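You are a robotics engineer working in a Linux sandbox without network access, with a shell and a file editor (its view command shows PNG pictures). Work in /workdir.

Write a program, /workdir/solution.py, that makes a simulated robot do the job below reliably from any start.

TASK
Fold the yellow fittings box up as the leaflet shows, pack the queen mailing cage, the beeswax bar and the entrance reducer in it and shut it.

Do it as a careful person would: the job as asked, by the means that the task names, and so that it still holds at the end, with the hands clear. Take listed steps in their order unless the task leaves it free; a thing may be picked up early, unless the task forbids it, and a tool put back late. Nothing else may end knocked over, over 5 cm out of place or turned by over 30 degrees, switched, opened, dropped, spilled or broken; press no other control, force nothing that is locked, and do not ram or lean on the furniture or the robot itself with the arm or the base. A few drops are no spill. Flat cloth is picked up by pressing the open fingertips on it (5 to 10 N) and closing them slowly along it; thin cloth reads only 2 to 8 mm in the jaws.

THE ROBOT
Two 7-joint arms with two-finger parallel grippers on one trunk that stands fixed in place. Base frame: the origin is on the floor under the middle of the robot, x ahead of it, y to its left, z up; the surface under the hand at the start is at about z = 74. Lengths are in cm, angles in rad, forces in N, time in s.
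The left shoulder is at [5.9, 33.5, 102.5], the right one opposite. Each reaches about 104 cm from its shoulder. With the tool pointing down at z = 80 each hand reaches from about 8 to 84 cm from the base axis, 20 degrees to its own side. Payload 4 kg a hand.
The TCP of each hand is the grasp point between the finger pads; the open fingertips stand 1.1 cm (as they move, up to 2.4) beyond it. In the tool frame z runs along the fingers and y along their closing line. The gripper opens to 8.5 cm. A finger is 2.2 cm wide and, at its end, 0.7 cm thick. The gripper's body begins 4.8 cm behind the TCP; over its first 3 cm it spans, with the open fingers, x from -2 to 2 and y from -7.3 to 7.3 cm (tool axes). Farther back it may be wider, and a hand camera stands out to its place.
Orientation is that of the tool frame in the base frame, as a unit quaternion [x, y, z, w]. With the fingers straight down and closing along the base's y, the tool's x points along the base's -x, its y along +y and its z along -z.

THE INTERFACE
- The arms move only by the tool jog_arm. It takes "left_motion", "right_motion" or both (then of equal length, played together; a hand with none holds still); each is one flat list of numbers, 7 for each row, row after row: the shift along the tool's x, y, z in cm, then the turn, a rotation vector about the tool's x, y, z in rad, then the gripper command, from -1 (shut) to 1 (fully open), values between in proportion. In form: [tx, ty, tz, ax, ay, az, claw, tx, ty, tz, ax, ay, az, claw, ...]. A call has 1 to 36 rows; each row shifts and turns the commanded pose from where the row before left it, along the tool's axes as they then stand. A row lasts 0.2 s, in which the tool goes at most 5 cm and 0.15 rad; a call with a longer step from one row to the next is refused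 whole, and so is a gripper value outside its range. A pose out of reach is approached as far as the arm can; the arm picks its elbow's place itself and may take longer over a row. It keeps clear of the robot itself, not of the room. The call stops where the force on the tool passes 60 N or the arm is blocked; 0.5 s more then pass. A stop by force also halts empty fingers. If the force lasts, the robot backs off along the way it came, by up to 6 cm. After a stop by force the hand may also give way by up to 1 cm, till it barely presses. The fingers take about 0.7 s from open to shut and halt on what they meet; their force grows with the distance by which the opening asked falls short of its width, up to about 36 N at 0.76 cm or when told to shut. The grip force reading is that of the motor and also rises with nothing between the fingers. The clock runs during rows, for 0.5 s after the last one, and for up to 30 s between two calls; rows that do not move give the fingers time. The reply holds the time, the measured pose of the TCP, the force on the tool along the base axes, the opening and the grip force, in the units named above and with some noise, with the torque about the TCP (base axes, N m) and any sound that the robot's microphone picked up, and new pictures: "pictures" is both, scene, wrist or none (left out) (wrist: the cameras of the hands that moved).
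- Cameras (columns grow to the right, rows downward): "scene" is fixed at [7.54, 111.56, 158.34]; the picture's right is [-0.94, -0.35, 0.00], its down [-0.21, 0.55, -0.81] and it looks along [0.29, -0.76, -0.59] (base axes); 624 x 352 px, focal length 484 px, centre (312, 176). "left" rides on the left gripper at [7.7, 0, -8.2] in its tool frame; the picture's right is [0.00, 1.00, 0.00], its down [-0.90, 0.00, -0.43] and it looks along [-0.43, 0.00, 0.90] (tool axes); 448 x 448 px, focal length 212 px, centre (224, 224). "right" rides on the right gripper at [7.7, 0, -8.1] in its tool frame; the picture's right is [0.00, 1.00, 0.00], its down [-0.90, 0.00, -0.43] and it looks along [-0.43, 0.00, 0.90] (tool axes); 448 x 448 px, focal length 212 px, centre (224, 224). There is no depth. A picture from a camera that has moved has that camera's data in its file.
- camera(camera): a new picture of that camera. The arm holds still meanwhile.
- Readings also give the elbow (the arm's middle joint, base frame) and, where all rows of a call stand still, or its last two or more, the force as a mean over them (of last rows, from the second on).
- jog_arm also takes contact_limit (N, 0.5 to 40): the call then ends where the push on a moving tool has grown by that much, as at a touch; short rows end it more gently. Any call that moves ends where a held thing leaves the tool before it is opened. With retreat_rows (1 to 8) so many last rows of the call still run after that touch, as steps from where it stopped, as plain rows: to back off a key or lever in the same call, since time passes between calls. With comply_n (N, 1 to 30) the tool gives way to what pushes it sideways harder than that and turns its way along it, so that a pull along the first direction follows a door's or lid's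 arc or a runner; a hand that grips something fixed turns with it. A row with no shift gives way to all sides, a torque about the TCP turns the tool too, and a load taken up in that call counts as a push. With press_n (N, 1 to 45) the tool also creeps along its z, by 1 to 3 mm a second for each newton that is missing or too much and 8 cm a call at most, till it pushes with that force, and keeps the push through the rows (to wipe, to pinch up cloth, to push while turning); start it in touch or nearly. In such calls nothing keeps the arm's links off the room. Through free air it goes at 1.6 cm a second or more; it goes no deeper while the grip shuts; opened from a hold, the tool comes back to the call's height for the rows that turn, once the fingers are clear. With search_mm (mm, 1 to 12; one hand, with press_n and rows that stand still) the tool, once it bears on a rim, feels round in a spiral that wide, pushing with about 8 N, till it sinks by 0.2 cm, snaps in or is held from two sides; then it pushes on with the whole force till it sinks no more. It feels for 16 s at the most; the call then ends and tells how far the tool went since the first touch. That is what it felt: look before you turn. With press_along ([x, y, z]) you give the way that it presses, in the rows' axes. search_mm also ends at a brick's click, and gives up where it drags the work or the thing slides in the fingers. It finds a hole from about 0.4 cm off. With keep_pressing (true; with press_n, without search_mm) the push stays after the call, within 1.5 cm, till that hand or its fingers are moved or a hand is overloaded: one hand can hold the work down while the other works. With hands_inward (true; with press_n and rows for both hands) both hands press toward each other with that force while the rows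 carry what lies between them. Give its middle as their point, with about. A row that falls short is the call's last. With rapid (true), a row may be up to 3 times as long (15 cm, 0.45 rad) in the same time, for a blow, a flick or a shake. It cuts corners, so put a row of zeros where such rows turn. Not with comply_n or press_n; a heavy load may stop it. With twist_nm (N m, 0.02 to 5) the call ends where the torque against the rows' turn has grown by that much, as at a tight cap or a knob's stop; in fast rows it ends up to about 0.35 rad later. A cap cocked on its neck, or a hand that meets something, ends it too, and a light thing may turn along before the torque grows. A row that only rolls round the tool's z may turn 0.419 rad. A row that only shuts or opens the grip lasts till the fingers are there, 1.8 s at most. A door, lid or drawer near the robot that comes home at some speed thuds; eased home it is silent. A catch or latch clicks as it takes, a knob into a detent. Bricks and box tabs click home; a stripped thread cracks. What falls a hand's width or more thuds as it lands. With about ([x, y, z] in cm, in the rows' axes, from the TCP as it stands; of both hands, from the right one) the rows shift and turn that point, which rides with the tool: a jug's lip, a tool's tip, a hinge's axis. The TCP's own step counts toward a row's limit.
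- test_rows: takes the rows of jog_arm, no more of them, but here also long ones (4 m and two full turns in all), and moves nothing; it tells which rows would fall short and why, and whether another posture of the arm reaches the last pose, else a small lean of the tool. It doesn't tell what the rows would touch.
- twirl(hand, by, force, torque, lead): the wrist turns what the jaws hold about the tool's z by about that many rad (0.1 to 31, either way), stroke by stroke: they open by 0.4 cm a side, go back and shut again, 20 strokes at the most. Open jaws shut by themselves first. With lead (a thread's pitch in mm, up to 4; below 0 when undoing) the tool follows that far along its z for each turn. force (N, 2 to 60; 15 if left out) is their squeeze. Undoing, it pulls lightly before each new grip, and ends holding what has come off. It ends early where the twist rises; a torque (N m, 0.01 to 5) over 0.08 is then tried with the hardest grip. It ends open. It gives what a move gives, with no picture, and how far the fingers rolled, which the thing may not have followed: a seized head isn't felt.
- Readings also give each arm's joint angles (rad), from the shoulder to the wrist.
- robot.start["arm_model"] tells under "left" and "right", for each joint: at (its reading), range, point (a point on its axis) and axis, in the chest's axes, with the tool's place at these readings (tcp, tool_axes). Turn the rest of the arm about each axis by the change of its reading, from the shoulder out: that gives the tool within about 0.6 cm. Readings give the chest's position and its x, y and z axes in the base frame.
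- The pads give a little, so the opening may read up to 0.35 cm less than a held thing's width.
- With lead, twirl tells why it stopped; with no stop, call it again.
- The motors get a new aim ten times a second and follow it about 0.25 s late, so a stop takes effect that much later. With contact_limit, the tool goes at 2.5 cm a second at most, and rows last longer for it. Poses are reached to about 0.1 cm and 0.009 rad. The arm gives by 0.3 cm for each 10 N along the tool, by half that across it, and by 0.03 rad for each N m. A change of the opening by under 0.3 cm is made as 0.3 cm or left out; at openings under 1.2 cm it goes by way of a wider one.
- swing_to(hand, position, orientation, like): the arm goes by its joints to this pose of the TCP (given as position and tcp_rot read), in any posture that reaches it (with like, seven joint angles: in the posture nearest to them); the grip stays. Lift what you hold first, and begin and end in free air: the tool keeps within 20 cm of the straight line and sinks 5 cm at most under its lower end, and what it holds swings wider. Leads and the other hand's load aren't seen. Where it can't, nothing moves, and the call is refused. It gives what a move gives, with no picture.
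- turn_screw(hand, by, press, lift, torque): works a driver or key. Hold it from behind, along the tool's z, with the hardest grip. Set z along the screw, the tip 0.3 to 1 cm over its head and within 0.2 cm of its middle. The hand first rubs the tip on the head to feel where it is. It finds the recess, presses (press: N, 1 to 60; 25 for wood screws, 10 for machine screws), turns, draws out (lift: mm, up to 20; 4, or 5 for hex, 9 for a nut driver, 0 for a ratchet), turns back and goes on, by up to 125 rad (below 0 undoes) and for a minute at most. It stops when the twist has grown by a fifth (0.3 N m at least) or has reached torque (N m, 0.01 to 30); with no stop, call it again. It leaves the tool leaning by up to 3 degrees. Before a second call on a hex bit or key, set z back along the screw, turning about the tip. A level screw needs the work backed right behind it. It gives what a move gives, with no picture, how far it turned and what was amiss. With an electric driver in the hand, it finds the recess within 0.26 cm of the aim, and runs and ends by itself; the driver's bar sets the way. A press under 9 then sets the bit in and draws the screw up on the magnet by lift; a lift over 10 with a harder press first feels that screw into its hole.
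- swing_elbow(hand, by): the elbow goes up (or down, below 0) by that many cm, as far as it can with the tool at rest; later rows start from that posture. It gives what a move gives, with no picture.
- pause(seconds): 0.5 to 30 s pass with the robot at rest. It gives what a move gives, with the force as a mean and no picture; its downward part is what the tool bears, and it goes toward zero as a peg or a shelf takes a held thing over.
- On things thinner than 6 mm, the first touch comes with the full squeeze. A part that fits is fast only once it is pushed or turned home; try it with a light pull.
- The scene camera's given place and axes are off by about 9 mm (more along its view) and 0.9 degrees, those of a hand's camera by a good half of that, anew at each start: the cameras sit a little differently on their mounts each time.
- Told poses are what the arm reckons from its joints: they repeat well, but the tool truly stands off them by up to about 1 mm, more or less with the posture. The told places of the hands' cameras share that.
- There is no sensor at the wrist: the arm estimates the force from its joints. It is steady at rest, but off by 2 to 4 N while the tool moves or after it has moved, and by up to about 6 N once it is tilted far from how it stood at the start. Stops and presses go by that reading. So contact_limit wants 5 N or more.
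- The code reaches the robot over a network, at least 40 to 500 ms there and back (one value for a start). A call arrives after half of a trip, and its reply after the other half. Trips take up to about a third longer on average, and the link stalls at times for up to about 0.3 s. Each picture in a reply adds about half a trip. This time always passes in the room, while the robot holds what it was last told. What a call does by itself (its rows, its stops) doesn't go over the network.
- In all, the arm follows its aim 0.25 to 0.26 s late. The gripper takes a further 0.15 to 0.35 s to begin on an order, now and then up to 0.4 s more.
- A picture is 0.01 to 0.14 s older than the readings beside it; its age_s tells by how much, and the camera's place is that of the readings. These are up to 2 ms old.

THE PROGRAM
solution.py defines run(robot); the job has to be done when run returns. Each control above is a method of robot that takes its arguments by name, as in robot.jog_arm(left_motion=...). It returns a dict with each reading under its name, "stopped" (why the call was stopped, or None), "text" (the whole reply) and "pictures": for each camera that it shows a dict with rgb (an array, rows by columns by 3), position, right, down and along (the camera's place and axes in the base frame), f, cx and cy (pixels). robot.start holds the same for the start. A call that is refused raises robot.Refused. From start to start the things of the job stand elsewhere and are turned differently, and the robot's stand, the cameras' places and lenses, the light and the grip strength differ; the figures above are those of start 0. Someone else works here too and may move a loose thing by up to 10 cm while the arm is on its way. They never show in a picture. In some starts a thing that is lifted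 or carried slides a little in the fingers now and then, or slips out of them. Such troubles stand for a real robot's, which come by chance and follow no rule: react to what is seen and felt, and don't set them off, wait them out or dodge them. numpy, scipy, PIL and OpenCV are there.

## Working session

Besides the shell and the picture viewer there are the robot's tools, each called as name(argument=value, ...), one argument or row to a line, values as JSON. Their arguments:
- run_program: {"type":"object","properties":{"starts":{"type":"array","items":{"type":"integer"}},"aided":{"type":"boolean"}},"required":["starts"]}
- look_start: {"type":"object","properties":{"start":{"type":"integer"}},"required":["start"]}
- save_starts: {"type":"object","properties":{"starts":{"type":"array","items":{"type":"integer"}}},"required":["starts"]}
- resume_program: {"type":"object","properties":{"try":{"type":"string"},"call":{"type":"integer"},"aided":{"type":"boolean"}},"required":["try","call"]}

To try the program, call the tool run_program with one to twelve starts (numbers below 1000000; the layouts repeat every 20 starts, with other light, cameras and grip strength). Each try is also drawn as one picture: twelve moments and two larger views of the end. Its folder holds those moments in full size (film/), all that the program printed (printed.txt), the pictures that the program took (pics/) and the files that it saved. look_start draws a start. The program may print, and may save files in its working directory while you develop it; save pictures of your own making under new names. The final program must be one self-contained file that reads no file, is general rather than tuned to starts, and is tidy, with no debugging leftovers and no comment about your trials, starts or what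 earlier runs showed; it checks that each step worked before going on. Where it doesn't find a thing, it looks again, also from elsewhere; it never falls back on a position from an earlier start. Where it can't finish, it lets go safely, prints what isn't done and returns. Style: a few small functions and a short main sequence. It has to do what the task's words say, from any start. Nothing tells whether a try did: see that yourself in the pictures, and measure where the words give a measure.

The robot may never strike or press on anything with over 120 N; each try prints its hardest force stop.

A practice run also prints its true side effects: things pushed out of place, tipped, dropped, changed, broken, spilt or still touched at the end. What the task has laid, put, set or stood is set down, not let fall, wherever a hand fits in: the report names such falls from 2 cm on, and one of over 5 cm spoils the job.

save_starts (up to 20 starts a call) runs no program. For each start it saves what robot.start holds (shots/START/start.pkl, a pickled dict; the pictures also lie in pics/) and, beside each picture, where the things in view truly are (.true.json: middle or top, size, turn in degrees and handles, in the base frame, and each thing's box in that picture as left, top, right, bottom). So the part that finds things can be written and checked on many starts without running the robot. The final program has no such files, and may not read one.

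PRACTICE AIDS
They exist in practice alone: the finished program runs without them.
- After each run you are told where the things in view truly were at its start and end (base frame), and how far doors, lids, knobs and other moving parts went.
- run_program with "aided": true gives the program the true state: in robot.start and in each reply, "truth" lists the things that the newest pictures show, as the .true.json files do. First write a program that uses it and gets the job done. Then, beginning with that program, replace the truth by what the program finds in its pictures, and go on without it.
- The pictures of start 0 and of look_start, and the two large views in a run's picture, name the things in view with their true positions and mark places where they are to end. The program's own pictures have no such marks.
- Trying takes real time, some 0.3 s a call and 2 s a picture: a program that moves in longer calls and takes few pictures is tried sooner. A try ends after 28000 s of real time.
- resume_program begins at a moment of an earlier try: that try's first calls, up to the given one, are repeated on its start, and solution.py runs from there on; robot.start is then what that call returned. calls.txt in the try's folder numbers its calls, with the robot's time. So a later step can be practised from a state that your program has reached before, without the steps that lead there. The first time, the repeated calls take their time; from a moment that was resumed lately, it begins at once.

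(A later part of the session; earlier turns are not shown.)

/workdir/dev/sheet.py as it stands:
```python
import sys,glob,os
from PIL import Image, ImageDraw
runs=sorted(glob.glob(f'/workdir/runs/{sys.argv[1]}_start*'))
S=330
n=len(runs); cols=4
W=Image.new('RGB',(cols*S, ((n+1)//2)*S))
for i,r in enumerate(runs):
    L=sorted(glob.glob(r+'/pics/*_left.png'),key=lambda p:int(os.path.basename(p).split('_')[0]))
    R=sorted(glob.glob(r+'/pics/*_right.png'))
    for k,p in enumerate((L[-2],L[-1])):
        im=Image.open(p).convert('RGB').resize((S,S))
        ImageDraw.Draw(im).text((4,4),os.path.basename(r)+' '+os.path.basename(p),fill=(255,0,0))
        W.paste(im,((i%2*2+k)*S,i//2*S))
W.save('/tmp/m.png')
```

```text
truly, at the end (base frame, cm): yellow fittings box inside top [39.9, 20.0, 74.3], turned 0.0 degrees; yellow fittings box wall top middle [39.9, 12.5, 78.9], turned to 90.9 degrees (shut 90.0, open 0.0); yellow fittings box front wall middle [39.9, 12.2, 76.6], turned to 89.4 degrees (shut 90.0, open 0.0); yellow fittings box lid flap middle [39.9, 13.3, 76.4], turned to 84.6 degrees (shut 90.0, open 0.0); yellow fittings box lid middle [39.9, 20.6, 78.6], turned to 95.0 degrees (shut 90.0, open 0.0); yellow fittings box back wall middle [40.0, 27.6, 76.6], turned to 87.5 degrees (shut 90.0, open 0.0); yellow fittings box right side middle [48.6, 19.8, 76.6], turned to 89.6 degrees (shut 90.0, open 0.0); yellow fittings box right lid wing middle [48.2, 20.3, 76.8], turned to 88.0 degrees (shut 90.0, open 0.0); yellow fittings box left lid wing middle [31.7, 20.4, 76.8], turned to 87.9 degrees (shut 90.0, open 0.0); yellow fittings box left side middle [31.3, 19.9, 76.6], turned to 89.7 degrees (shut 90.0, open 0.0); fittings box leaflet middle [70.2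, 17.3, 87.3], turned -103.0 degrees; follower board middle [49.0, 78.5, 81.7], turned -90.0 degrees; slotted separator middle [44.0, 78.5, 78.7], turned -90.0 degrees; board rack middle [46.5, 78.5, 76.1], turned -90.0 degrees
truly, parts that move: yellow fittings box back wall turns from 90 (shut) to 0 (open) degrees: -0 at the start, -1.2 to 90.5 on the way, 87.5 at the end; yellow fittings box right side turns from 90 (shut) to 0 (open) degrees: 0 at the start, 0 to 160.1 on the way, 89.6 at the end; yellow fittings box front wall turns from 90 (shut) to 0 (open) degrees: -0 at the start, -0.1 to 91.6 on the way, 89.4 at the end; yellow fittings box left side turns from 90 (shut) to 0 (open) degrees: 0 at the start, 0 to 159.7 on the way, 89.7 at the end; yellow fittings box right back ear turns from 90 (shut) to 0 (open) degrees: 0 at the start, -75 to 90 on the way, 89.5 at the end; yellow fittings box wall top turns from 90 (shut) to 0 (open) degrees: -0 at the start, -0 to 93.7 on the way, 90.9 at the end; yellow fittings box left back ear turns from 90 (shut) to 0 (open) degrees: 0 at the start, -74.2 to 89.5 on the way, 89.5 at the end; yellow fittings box right front ear turns from 90 (shut) to 0 (open) degrees: -0 at the start, -75 to 99 on the way, 89.6 at the end
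pack: stopped in row 3 (right hand): the held thing left the tool; the commanded pose is now the measured one
The box is folded, packed and shut.

start 726: the program ran to its end; ended at 1335 s after 621 calls; force stops 0; side effects: none; picture: runs/093_start726/film.png
truly, at the start (base frame, cm): yellow fittings box middle [42.0, 21.0, 74.1], turned 19.0 degrees; queen mailing cage middle [55.9, -5.0, 75.0], turned -53.0 degrees; yellow fittings box inside top [41.9, 21.2, 74.3], turned 19.0 degrees; beeswax bar middle [38.6, -7.6, 74.9], turned -87.0 degrees; entrance reducer middle [34.0, -19.5, 74.9], turned -14.0 degrees; yellow fittings box right side middle [52.5, 24.6, 74.1], turned to 0.0 degrees (shut 90.0, open 0.0); yellow fittings box right back ear middle [49.2, 34.1, 74.1], turned to 0.0 degrees (shut 90.0, open 0.0); yellow fittings box back wall middle [38.8, 30.6, 74.1], turned to -0.0 degrees (shut 90.0, open 0.0); yellow fittings box right front ear middle [55.7, 14.9, 74.1], turned to -0.0 degrees (shut 90.0, open 0.0); yellow fittings box front wall middle [45.2, 11.5, 74.1], turned to -0.0 degrees (shut 90.0, open 0.0); yellow fittings box right lid wing middle [45.1, 43.1, 74.1], turned to 0.0 degrees (shut 90.0, open 0.0); yellow fittings box wall top middle [46.1, 8.9, 74.1], turned to -0.0 degrees (shut 90.0, open 0.0); yellow fittings box lid middle [35.7, 39.6, 74.1], turned to 0.0 degrees (shut 90.0, open 0.0); yellow fittings box left side middle [31.5, 17.5, 74.1], turned to 0.0 degrees (shut 90.0, open 0.0); yellow fittings box inner wall middle [47.0, 6.3, 74.1], turned to 0.0 degrees (shut 90.0, open 0.0); yellow fittings box left back ear middle [28.3, 27.0, 74.1], turned to 0.0 degrees (shut 90.0, open 0.0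)
truly, at the end (base frame, cm): yellow fittings box inside top [43.9, 20.0, 74.3], turned 0.0 degrees; yellow fittings box wall top middle [43.8, 12.5, 78.9], turned to 91.5 degrees (shut 90.0, open 0.0); yellow fittings box front wall middle [43.8, 12.1, 76.6], turned to 89.4 degrees (shut 90.0, open 0.0); yellow fittings box inner wall middle [43.8, 12.8, 76.6], turned to 87.7 degrees (shut 90.0, open 0.0); yellow fittings box lid flap middle [43.8, 13.3, 76.6], turned to 85.6 degrees (shut 90.0, open 0.0); yellow fittings box lid middle [43.9, 20.5, 78.8], turned to 94.0 degrees (shut 90.0, open 0.0); yellow fittings box back wall middle [43.9, 27.6, 76.6], turned to 87.4 degrees (shut 90.0, open 0.0); yellow fittings box right side middle [52.5, 19.8, 76.6], turned to 89.5 degrees (shut 90.0, open 0.0); yellow fittings box left lid wing middle [35.6, 20.3, 76.9], turned to 87.9 degrees (shut 90.0, open 0.0); yellow fittings box left side middle [35.2, 19.8, 76.6], turned to 89.6 degrees (shut 90.0, open 0.0); fittings box leaflet middle [75.7, 13.1, 87.3], turned -94.0 degrees
truly, parts that move: yellow fittings box right side turns from 90 (shut) to 0 (open) degrees: 0 at the start, 0 to 159.9 on the way, 89.5 at the end; yellow fittings box right back ear turns from 90 (shut) to 0 (open) degrees: 0 at the start, -74.1 to 90.1 on the way, 89.4 at the end; yellow fittings box back wall turns from 90 (shut) to 0 (open) degrees: -0 at the start, -1.6 to 90.5 on the way, 87.4 at the end; yellow fittings box right front ear turns from 90 (shut) to 0 (open) degrees: -0 at the start, -74.1 to 102.8 on the way, 89.6 at the end; yellow fittings box front wall turns from 90 (shut) to 0 (open) degrees: -0 at the start, -0.1 to 91.9 on the way, 89.4 at the end; yellow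 fittings box right lid wing turns from 90 (shut) to 0 (open) degrees: 0 at the start, 0 to 110 on the way, 87.9 at the end; yellow fittings box wall top turns from 90 (shut) to 0 (open) degrees: -0 at the start, -0 to 94.8 on the way, 91.5 at the end; yellow fittings box lid turns from 90 (shut) to 0 (open) degrees: 0 at the start, -0.5 to 94 on the way, 94 at the end
pack: the thing is not between the fingers
The box is folded, packed and shut.

start 727: the program ran to its end; ended at 1414 s after 594 calls; force stops 0; side effects: none; picture: runs/093_start727/film.png
truly, at the start (base frame, cm): yellow fittings box middle [53.1, 13.3, 74.2], turned -5.0 degrees; queen mailing cage middle [64.1, -7.8, 75.0], turned 73.0 degrees; yellow fittings box inside top [53.1, 13.5, 74.3], turned -5.0 degrees; beeswax bar middle [47.5, -11.0, 74.9], turned 61.0 degrees; entrance reducer middle [56.1, -5.9, 75.2], turned 105.0 degrees; yellow fittings box back wall middle [53.9, 23.3, 74.1], turned to 0.0 degrees (shut 90.0, open 0.0); yellow fittings box left back ear middle [42.9, 24.2, 74.1], turned to 0.0 degrees (shut 90.0, open 0.0); yellow fittings box inner wall middle [51.7, -2.2, 74.1], turned to -0.0 degrees (shut 90.0, open 0.0); yellow fittings box left side middle [42.0, 14.3, 74.2], turned to 0.0 degrees (shut 90.0, open 0.0); yellow fittings box lid middle [54.8, 32.9, 74.2], turned to 0.0 degrees (shut 90.0, open 0.0); yellow fittings box wall top middle [51.9, 0.5, 74.2], turned to -0.0 degrees (shut 90.0, open 0.0); yellow fittings box left lid wing middle [44.8, 34.0, 74.2], turned to 0.0 degrees (shut 90.0, open 0.0); yellow fittings box right back ear middle [64.9, 22.3, 74.2], turned to 0.0 degrees (shut 90.0, open 0.0); yellow fittings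 box right side middle [64.1, 12.3, 74.2], turned to 0.0 degrees (shut 90.0, open 0.0); fittings box leaflet middle [77.3, 25.0, 87.3], turned -87.0 degrees; yellow fittings box front wall middle [52.2, 3.3, 74.2], turned to -0.0 degrees (shut 90.0, open 0.0)
truly, at the end (base frame, cm): yellow fittings box inside top [44.0, 20.0, 74.3], turned 0.0 degrees; yellow fittings box wall top middle [44.0, 12.5, 79.0], turned to 89.4 degrees (shut 90.0, open 0.0); yellow fittings box front wall middle [44.0, 12.2, 76.6], turned to 89.4 degrees (shut 90.0, open 0.0); yellow fittings box lid flap middle [44.0, 13.3, 76.6], turned to 85.6 degrees (shut 90.0, open 0.0); yellow fittings box lid middle [44.0, 20.6, 78.8], turned to 94.1 degrees (shut 90.0, open 0.0); yellow fittings box back wall middle [44.0, 27.6, 76.6], turned to 87.4 degrees (shut 90.0, open 0.0); yellow fittings box right lid wing middle [52.2, 20.3, 76.9], turned to 88.4 degrees (shut 90.0, open 0.0); yellow fittings box right side middle [52.6, 19.8, 76.6], turned to 89.5 degrees (shut 90.0, open 0.0); yellow fittings box left lid wing middle [35.7, 20.4, 76.9], turned to 88.3 degrees (shut 90.0, open 0.0); yellow fittings box left side middle [35.3, 19.9, 76.6], turned to 89.5 degrees (shut 90.0, open 0.0); fittings box leaflet middle [77.3, 25.0, 87.3], turned -87.0 degrees
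truly, parts that move: yellow fittings box back wall turns from 90 (shut) to 0 (open) degrees: 0 at the start, -1.7 to 90.5 on the way, 87.4 at the end; yellow fittings box left back ear turns from 90 (shut) to 0 (open) degrees: 0 at the start, -73 to 89.4 on the way, 89.4 at the end; yellow fittings box inner wall turns from 90 (shut) to 0 (open) degrees: -0 at the start, -0 to 119 on the way, 89.8 at the end; yellow fittings box left side turns from 90 (shut) to 0 (open) degrees: 0 at the start, 0 to 159.5 on the way, 89.5 at the end; yellow fittings box lid turns from 90 (shut) to 0 (open) degrees: 0 at the start, -0.8 to 94.1 on the way, 94.1 at the end; yellow fittings box wall top turns from 90 (shut) to 0 (open) degrees: -0 at the start, -0 to 92.6 on the way, 89.4 at the end; yellow fittings box left lid wing turns from 90 (shut) to 0 (open) degrees: 0 at the start, 0 to 109.5 on the way, 88.3 at the end; yellow fittings box right back ear turns from 90 (shut) to 0 (open) degrees: 0 at the start, -74.7 to 90.1 on the way, 89.4 at the end
The box is folded, packed and shut.

start 728: the program ran to its end; ended at 1152 s after 577 calls; force stops 0; side effects: none; picture: runs/093_start728/film.png
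truly, at the start (base frame, cm): yellow fittings box middle [42.4, 7.5, 74.1], turned 27.0 degrees; queen mailing cage middle [48.3, -14.5, 75.0], turned -174.0 degrees; yellow fittings box inside top [42.3, 7.7, 74.3], turned 27.0 degrees; beeswax bar middle [34.0, -30.7, 74.9], turned -173.0 degrees; entrance reducer middle [49.4, -23.6, 74.9], turned 65.0 degrees; yellow fittings box right side middle [52.2, 12.5, 74.1], turned to 0.0 degrees (shut 90.0, open 0.0); yellow fittings box back wall middle [37.8, 16.5, 74.1], turned to -0.0 degrees (shut 90.0, open 0.0); yellow fittings box right back ear middle [47.7, 21.4, 74.1], turned to 0.0 degrees (shut 90.0, open 0.0); yellow fittings box front wall middle [46.9, -1.5, 74.1], turned to -0.0 degrees (shut 90.0, open 0.0); yellow fittings box right front ear middle [56.9, 3.4, 74.1], turned to -0.0 degrees (shut 90.0, open 0.0); yellow fittings box left side middle [32.5, 2.5, 74.1], turned to 0.0 degrees (shut 90.0, open 0.0); yellow fittings box inner wall middle [49.4, -6.3, 74.1], turned to 0.0 degrees (shut 90.0, open 0.0); yellow fittings box left back ear middle [28.0, 11.4, 74.1], turned to 0.0 degrees (shut 90.0, open 0.0); yellow fittings box wall top middle [48.2, -3.9, 74.1], turned to -0.0 degrees (shut 90.0, open 0.0); yellow fittings box lid middle [33.5, 25.0, 74.1], turned to -0.0 degrees (shut 90.0, open 0.0); yellow fittings box right lid wing middle [42.3, 29.8, 74.1], turned to 0.0 degrees (shut 90.0, open 0.0)
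truly, at the end (base frame, cm): yellow fittings box inside top [43.7, 14.6, 74.3], turned 1.0 degrees; yellow fittings box wall top middle [43.9, 7.0, 79.0], turned to 88.8 degrees (shut 90.0, open 0.0); yellow fittings box front wall middle [43.9, 6.7, 76.6], turned to 89.4 degrees (shut 90.0, open 0.0); yellow fittings box lid flap middle [43.8, 7.9, 76.9], turned to 86.5 degrees (shut 90.0, open 0.0); yellow fittings box lid middle [43.7, 15.1, 78.9], turned to 93.0 degrees (shut 90.0, open 0.0); yellow fittings box right lid wing middle [51.9, 15.0, 77.1], turned to 88.3 degrees (shut 90.0, open 0.0); yellow fittings box right side middle [52.4, 14.6, 76.6], turned to 89.3 degrees (shut 90.0, open 0.0); yellow fittings box back wall middle [43.5, 22.2, 76.6], turned to 87.4 degrees (shut 90.0, open 0.0); yellow fittings box left lid wing middle [35.4, 14.6, 77.1], turned to 88.4 degrees (shut 90.0, open 0.0); yellow fittings box left side middle [35.0, 14.2, 76.6], turned to 89.3 degrees (shut 90.0, open 0.0); fittings box leaflet middle [74.3, 22.2, 87.3], turned -92.0 degrees; slotted separator middle [49.0, 73.5, 78.7], turned -90.0 degrees; follower board middle [54.0, 73.5, 81.7], turned -90.0 degrees; wedge middle [36.7, 74.0, 79.1], turned -90.0 degrees; board rack middle [51.5, 73.5, 76.1], turned -90.0 degrees
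truly, parts that move: yellow fittings box right side turns from 90 (shut) to 0 (open) degrees: 0 at the start, 0 to 159.1 on the way, 89.3 at the end; yellow fittings box back wall turns from 90 (shut) to 0 (open) degrees: -0 at the start, -1.6 to 90.5 on the way, 87.4 at the end; yellow fittings box right back ear turns from 90 (shut) to 0 (open) degrees: 0 at the start, -72.1 to 90.1 on the way, 89.4 at the end; yellow fittings box front wall turns from 90 (shut) to 0 (open) degrees: -0 at the start, -0 to 92.5 on the way, 89.4 at the end; yellow fittings box right front ear turns from 90 (shut) to 0 (open) degrees: -0 at the start, -72.1 to 106.4 on the way, 89.6 at the end; yellow fittings box left side turns from 90 (shut) to 0 (open) degrees: 0 at the start, 0 to 159.1 on the way, 89.3 at the end; yellow fittings box inner wall turns from 90 (shut) to 0 (open) degrees: 0 at the start, 0 to 119.7 on the way, 90.3 at the end; yellow fittings box left back ear turns from 90 (shut) to 0 (open) degrees: 0 at the start, -71.6 to 85.1 on the way, 85 at the end
The box is folded, packed and shut.

start 729: the program ran to its end; ended at 1336 s after 687 calls; force stops 0; side effects: none; picture: runs/093_start729/film.png
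truly, at the start (base frame, cm): yellow fittings box middle [43.6, 21.7, 74.1], turned 23.0 degrees; queen mailing cage middle [43.6, -13.6, 75.0], turned -152.0 degrees; yellow fittings box inside top [43.5, 21.8, 74.3], turned 23.0 degrees; beeswax bar middle [66.3, -9.4, 74.9], turned 4.0 degrees; entrance reducer middle [41.2, -2.8, 74.9], turned -18.0 degrees; yellow fittings box right back ear middle [50.0, 35.2, 74.1], turned to 0.0 degrees (shut 90.0, open 0.0); yellow fittings box right side middle [53.8, 25.9, 74.1], turned to 0.0 degrees (shut 90.0, open 0.0); yellow fittings box back wall middle [39.7, 31.0, 74.1], turned to -0.0 degrees (shut 90.0, open 0.0); yellow fittings box right lid wing middle [45.2, 43.9, 74.1], turned to 0.0 degrees (shut 90.0, open 0.0); yellow fittings box right front ear middle [57.7, 16.4, 74.1], turned to -0.0 degrees (shut 90.0, open 0.0); fittings box leaflet middle [78.3, 39.8, 87.3], turned -74.0 degrees; yellow fittings box lid middle [36.1, 39.8, 74.1], turned to -0.0 degrees (shut 90.0, open 0.0); yellow fittings box front wall middle [47.5, 12.4, 74.1], turned to -0.0 degrees (shut 90.0, open 0.0); yellow fittings box wall top middle [48.5, 9.8, 74.1], turned to -0.0 degrees (shut 90.0, open 0.0); yellow fittings box left back ear middle [29.6, 26.7, 74.1], turned to 0.0 degrees (shut 90.0, open 0.0); yellow fittings box inner wall middle [49.5, 7.3, 74.1], turned to -0.0 degrees (shut 90.0, open 0.0)
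truly, at the end (base frame, cm): yellow fittings box inside top [44.0, 20.2, 74.3], turned 0.0 degrees; yellow fittings box wall top middle [44.0, 12.7, 79.0], turned to 89.8 degrees (shut 90.0, open 0.0); yellow fittings box front wall middle [44.0, 12.4, 76.6], turned to 89.4 degrees (shut 90.0, open 0.0); yellow fittings box inner wall middle [44.0, 13.1, 76.6], turned to 89.4 degrees (shut 90.0, open 0.0); yellow fittings box lid flap middle [44.0, 13.6, 76.6], turned to 85.7 degrees (shut 90.0, open 0.0); yellow fittings box lid middle [44.0, 20.8, 78.8], turned to 93.9 degrees (shut 90.0, open 0.0); yellow fittings box back wall middle [43.9, 27.8, 76.6], turned to 87.4 degrees (shut 90.0, open 0.0); yellow fittings box right lid wing middle [52.2, 20.6, 76.9], turned to 88.3 degrees (shut 90.0, open 0.0); yellow fittings box right side middle [52.6, 20.1, 76.6], turned to 89.4 degrees (shut 90.0, open 0.0); yellow fittings box left lid wing middle [35.7, 20.5, 76.9], turned to 88.2 degrees (shut 90.0, open 0.0); yellow fittings box left side middle [35.3, 20.0, 76.6], turned to 89.4 degrees (shut 90.0, open 0.0); fittings box leaflet middle [78.3, 39.8, 87.3], turned -74.0 degrees
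truly, parts that move: yellow fittings box right back ear turns from 90 (shut) to 0 (open) degrees: 0 at the start, -71.2 to 90.1 on the way, 89.4 at the end; yellow fittings box right side turns from 90 (shut) to 0 (open) degrees: 0 at the start, 0 to 159 on the way, 89.4 at the end; yellow fittings box back wall turns from 90 (shut) to 0 (open) degrees: -0 at the start, -1.9 to 90.5 on the way, 87.4 at the end; yellow fittings box right lid wing turns from 90 (shut) to 0 (open) degrees: 0 at the start, 0 to 110.2 on the way, 88.3 at the end; yellow fittings box right front ear turns from 90 (shut) to 0 (open) degrees: -0 at the start, -71.2 to 106.5 on the way, 89.6 at the end; yellow fittings box lid turns from 90 (shut) to 0 (open) degrees: -0 at the start, -0.7 to 93.9 on the way, 93.9 at the end; yellow fittings box front wall turns from 90 (shut) to 0 (open) degrees: -0 at the start, -0.1 to 92.6 on the way, 89.4 at the end; yellow fittings box wall top turns from 90 (shut) to 0 (open) degrees: -0 at the start, -0 to 93.1 on the way, 89.8 at the end
fold_side: the near side does not lift
The box is folded, packed and shut.
```

```bash
cd /workdir && python3 dev/sheet.py 093
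```

```text
(no output)
```

View /tmp/m.png

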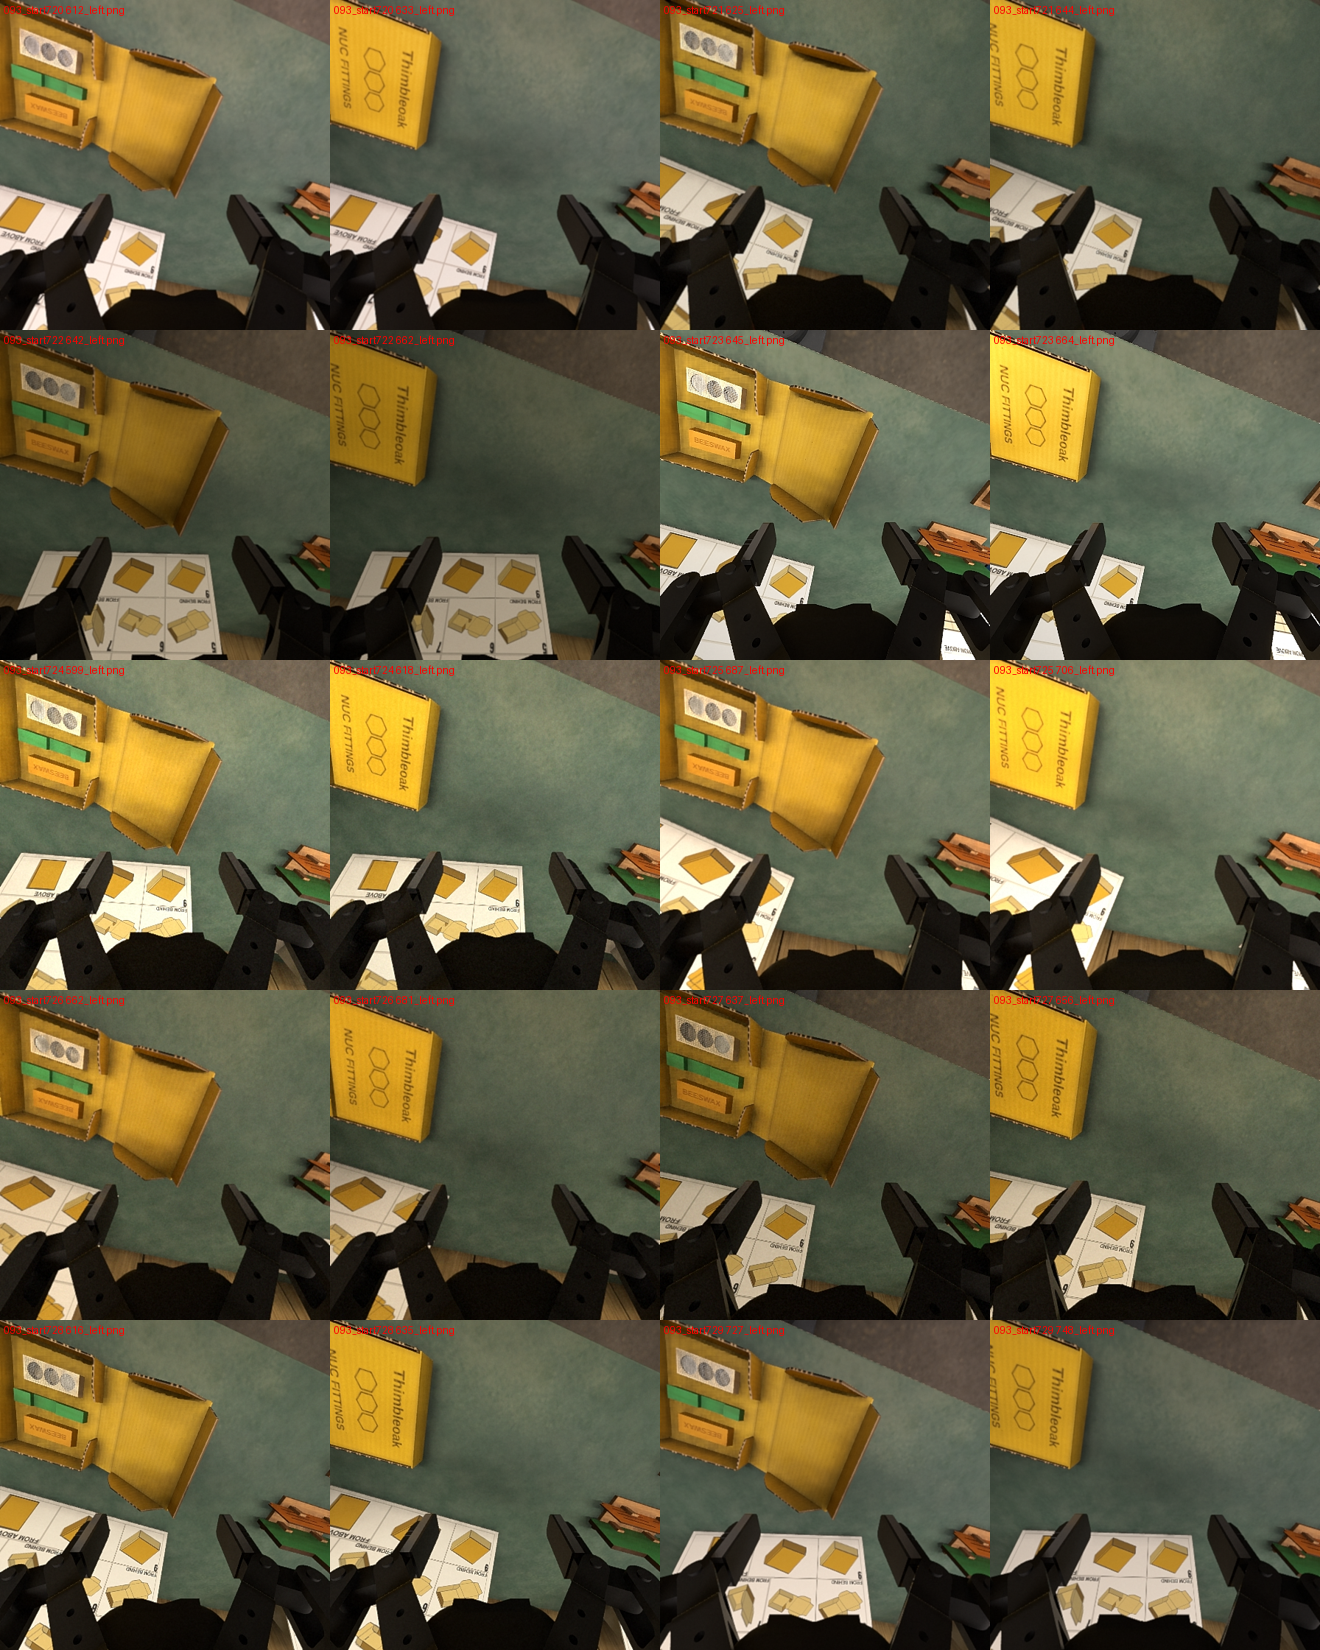

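View /workdir/runs/093_start728/film.png

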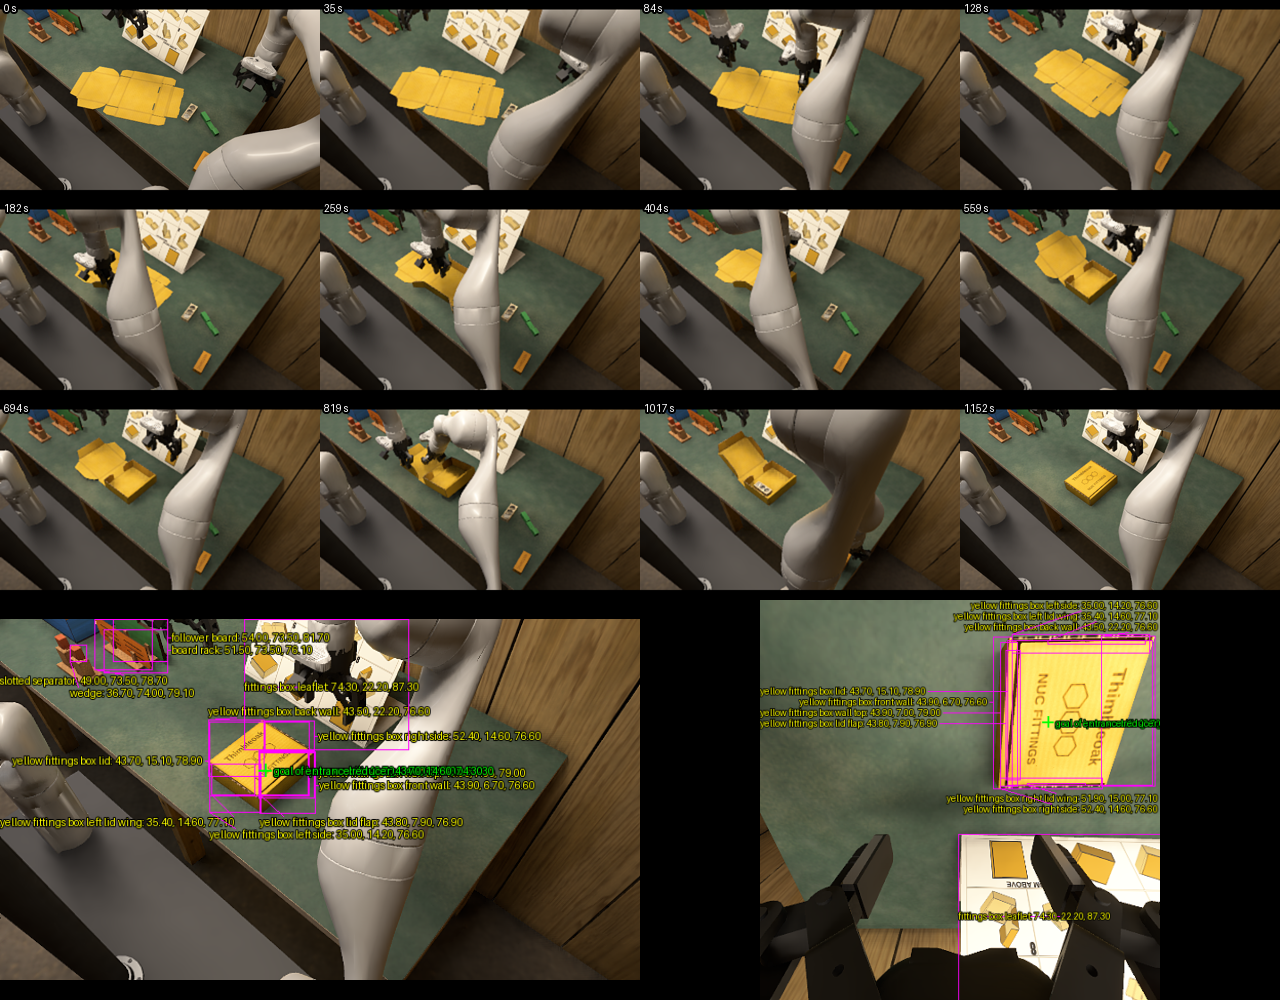

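```bash
cd /workdir && cmp solution.py dev/final_v6.py && echo "same as v6"; echo '--- suspicious words'; grep -n -i -E 'truth|open\(|\.save|imwrite|pickle|debug|start [0-9]|trial|earlier run|TODO|np\.load' solution.py; echo '--- imports'; grep -n -E '^(import|from) ' solution.py; echo '--- prints'; grep -n 'print(' solution.py; echo '--- pyflakes'; python3 -m pyflakes solution.py 2>&1 | head; echo '--- incidents'; for d in runs/092_start* runs/093_start*; do echo "$(basename $d): $(tr '\n' '|' < $d/printed.txt | cut -c1-330)"; done; echo '--- tail'; tail -n 60 solution.py
```

```text
same as v6
--- suspicious words
202:        def misfit(trial):
203:            points = rim_points(solids_at(trial))[0]
207:            return np.append(weights * np.sign(gaps) * np.sqrt(np.log1p((2 * gaps) ** 2)), (trial - guess) / slack)
420:        values = fit(views, lambda trial: self.solids(trial[:3], zip(names, trial[3:])),
--- imports
8:import collections
9:import functools
10:import itertools
11:import re
13:import cv2
14:import numpy as np
15:from scipy.optimize import least_squares
16:from scipy.spatial.transform import Rotation
--- prints
1316:                print(f"{step.__name__}: {trouble}")
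1325:                print(f"letting go: {error}")
1356:            print("Not done: " + "; ".join(name for name, *_ in STEPS[number:]))
1358:    print("The box is folded, packed and shut.")
--- pyflakes
python3.13: No module named pyflakes
--- incidents
092_start710: pack: stopped in row 10 (right hand): the held thing left the tool; the commanded pose is now the measured one|The box is folded, packed and shut.|
092_start711: clear_away: the thing is not between the fingers|fold_side: stopped in row 7 (left hand): the force on the tool passed its limit at 60 N (the readings are from after the stop); the commanded pose is now the measured one|The box is folded, packed and shut.|
092_start712: The box is folded, packed and shut.|
092_start713: The box is folded, packed and shut.|
092_start714: The box is folded, packed and shut.|
092_start715: The box is folded, packed and shut.|
092_start716: pack: stopped in row 8 (right hand): the held thing left the tool; the commanded pose is now the measured one|pack: stopped in row 10 (right hand): the held thing left the tool; the commanded pose is now the measured one|The box is folded, packed and shut.|
092_start717: pack: stopped in row 6 (right hand): the held thing left the tool; the commanded pose is now the measured one|The box is folded, packed and shut.|
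092_start718: The box is folded, packed and shut.|
092_start719: The box is folded, packed and shut.|
093_start720: The box is folded, packed and shut.|
093_start721: fold_side: stopped in row 7 (left hand): the force on the tool passed its limit at 60 N (the readings are from after the stop); the commanded pose is now the measured one|The box is folded, packed and shut.|
093_start722: The box is folded, packed and shut.|
093_start723: clear_away: stopped in row 14 (right hand): the held thing left the tool; the commanded pose is now the measured one|The box is folded, packed and shut.|
093_start724: The box is folded, packed and shut.|
093_start725: pack: stopped in row 3 (right hand): the held thing left the tool; the commanded pose is now the measured one|The box is folded, packed and shut.|
093_start726: pack: the thing is not between the fingers|The box is folded, packed and shut.|
093_start727: The box is folded, packed and shut.|
093_start728: The box is folded, packed and shut.|
093_start729: fold_side: the near side does not lift|The box is folded, packed and shut.|
--- tail
            arm.travel(arm.at(tip, yaw - self.box.place[2], opening=8.5), 22)
        self.box.angles.update(expected)
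        self.box.flat = "floor"
        self.look()

    def carry_out(self, tries, step, *details):
        """Repeat a step till its own check is passed; after a trouble, let go and begin it anew."""
        trouble = None
        for _ in range(tries):
            try:
                if trouble and self.work_place is not None:
                    self.overview()
                trouble = None
                if step(self, *details):
                    return True
            except (Trouble, self.robot.Refused) as error:
                trouble = error
                print(f"{step.__name__}: {trouble}")
                self.let_go()
        return False

    def let_go(self):
        for arm in (self.left, self.right):
            try:
                arm.let_go()
            except (Trouble, self.robot.Refused) as error:
                print(f"letting go: {error}")


STEPS = [
    ("find the blank", 4, find_blank),
    ("survey the table", 3, survey),
    ("clear the blank's way", 10, clear_away),
    ("slide the blank to the work place", 4, slide_blank),
    ("fold up the near side", 4, fold_side, NEAR),
    ("fold up the far side", 4, fold_side, FAR),
    ("fold in the front ears", 4, fold_front_ears),
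    ("roll the front wall over and seat its tabs", 4, fold_front),
    ("fold in the back ears", 4, fold_back_ears),
    ("raise the back wall", 3, raise_back),
    ("lay the lid back", 3, lay_lid_back),
    ("crease the flap", 3, crease, "flap", (0, 26.75), (0, 1), 270, 108),
    ("crease the far wing", 3, crease, "far wing", (8.2, 20.3), (1, 0), 180, 170),
    ("crease the near wing", 3, crease, "near wing", (-8.2, 20.3), (-1, 0), 0, 170),
    ("stand the lid up", 3, raise_back),
    ("press the front wall home again", 3, firm_front),
    ("pack the queen mailing cage", 8, pack, BAR, -4.6),
    ("pack the beeswax bar", 8, pack, BAR, 4.6),
    ("pack the entrance reducer", 8, pack, REDUCER, 0.0),
    ("shut the lid", 3, shut_lid)]


def run(robot):
    job = Job(robot)
    for number, (_, *step) in enumerate(STEPS):
        if not job.carry_out(*step):
            job.let_go()
            print("Not done: " + "; ".join(name for name, *_ in STEPS[number:]))
            return
    print("The box is folded, packed and shut.")
```

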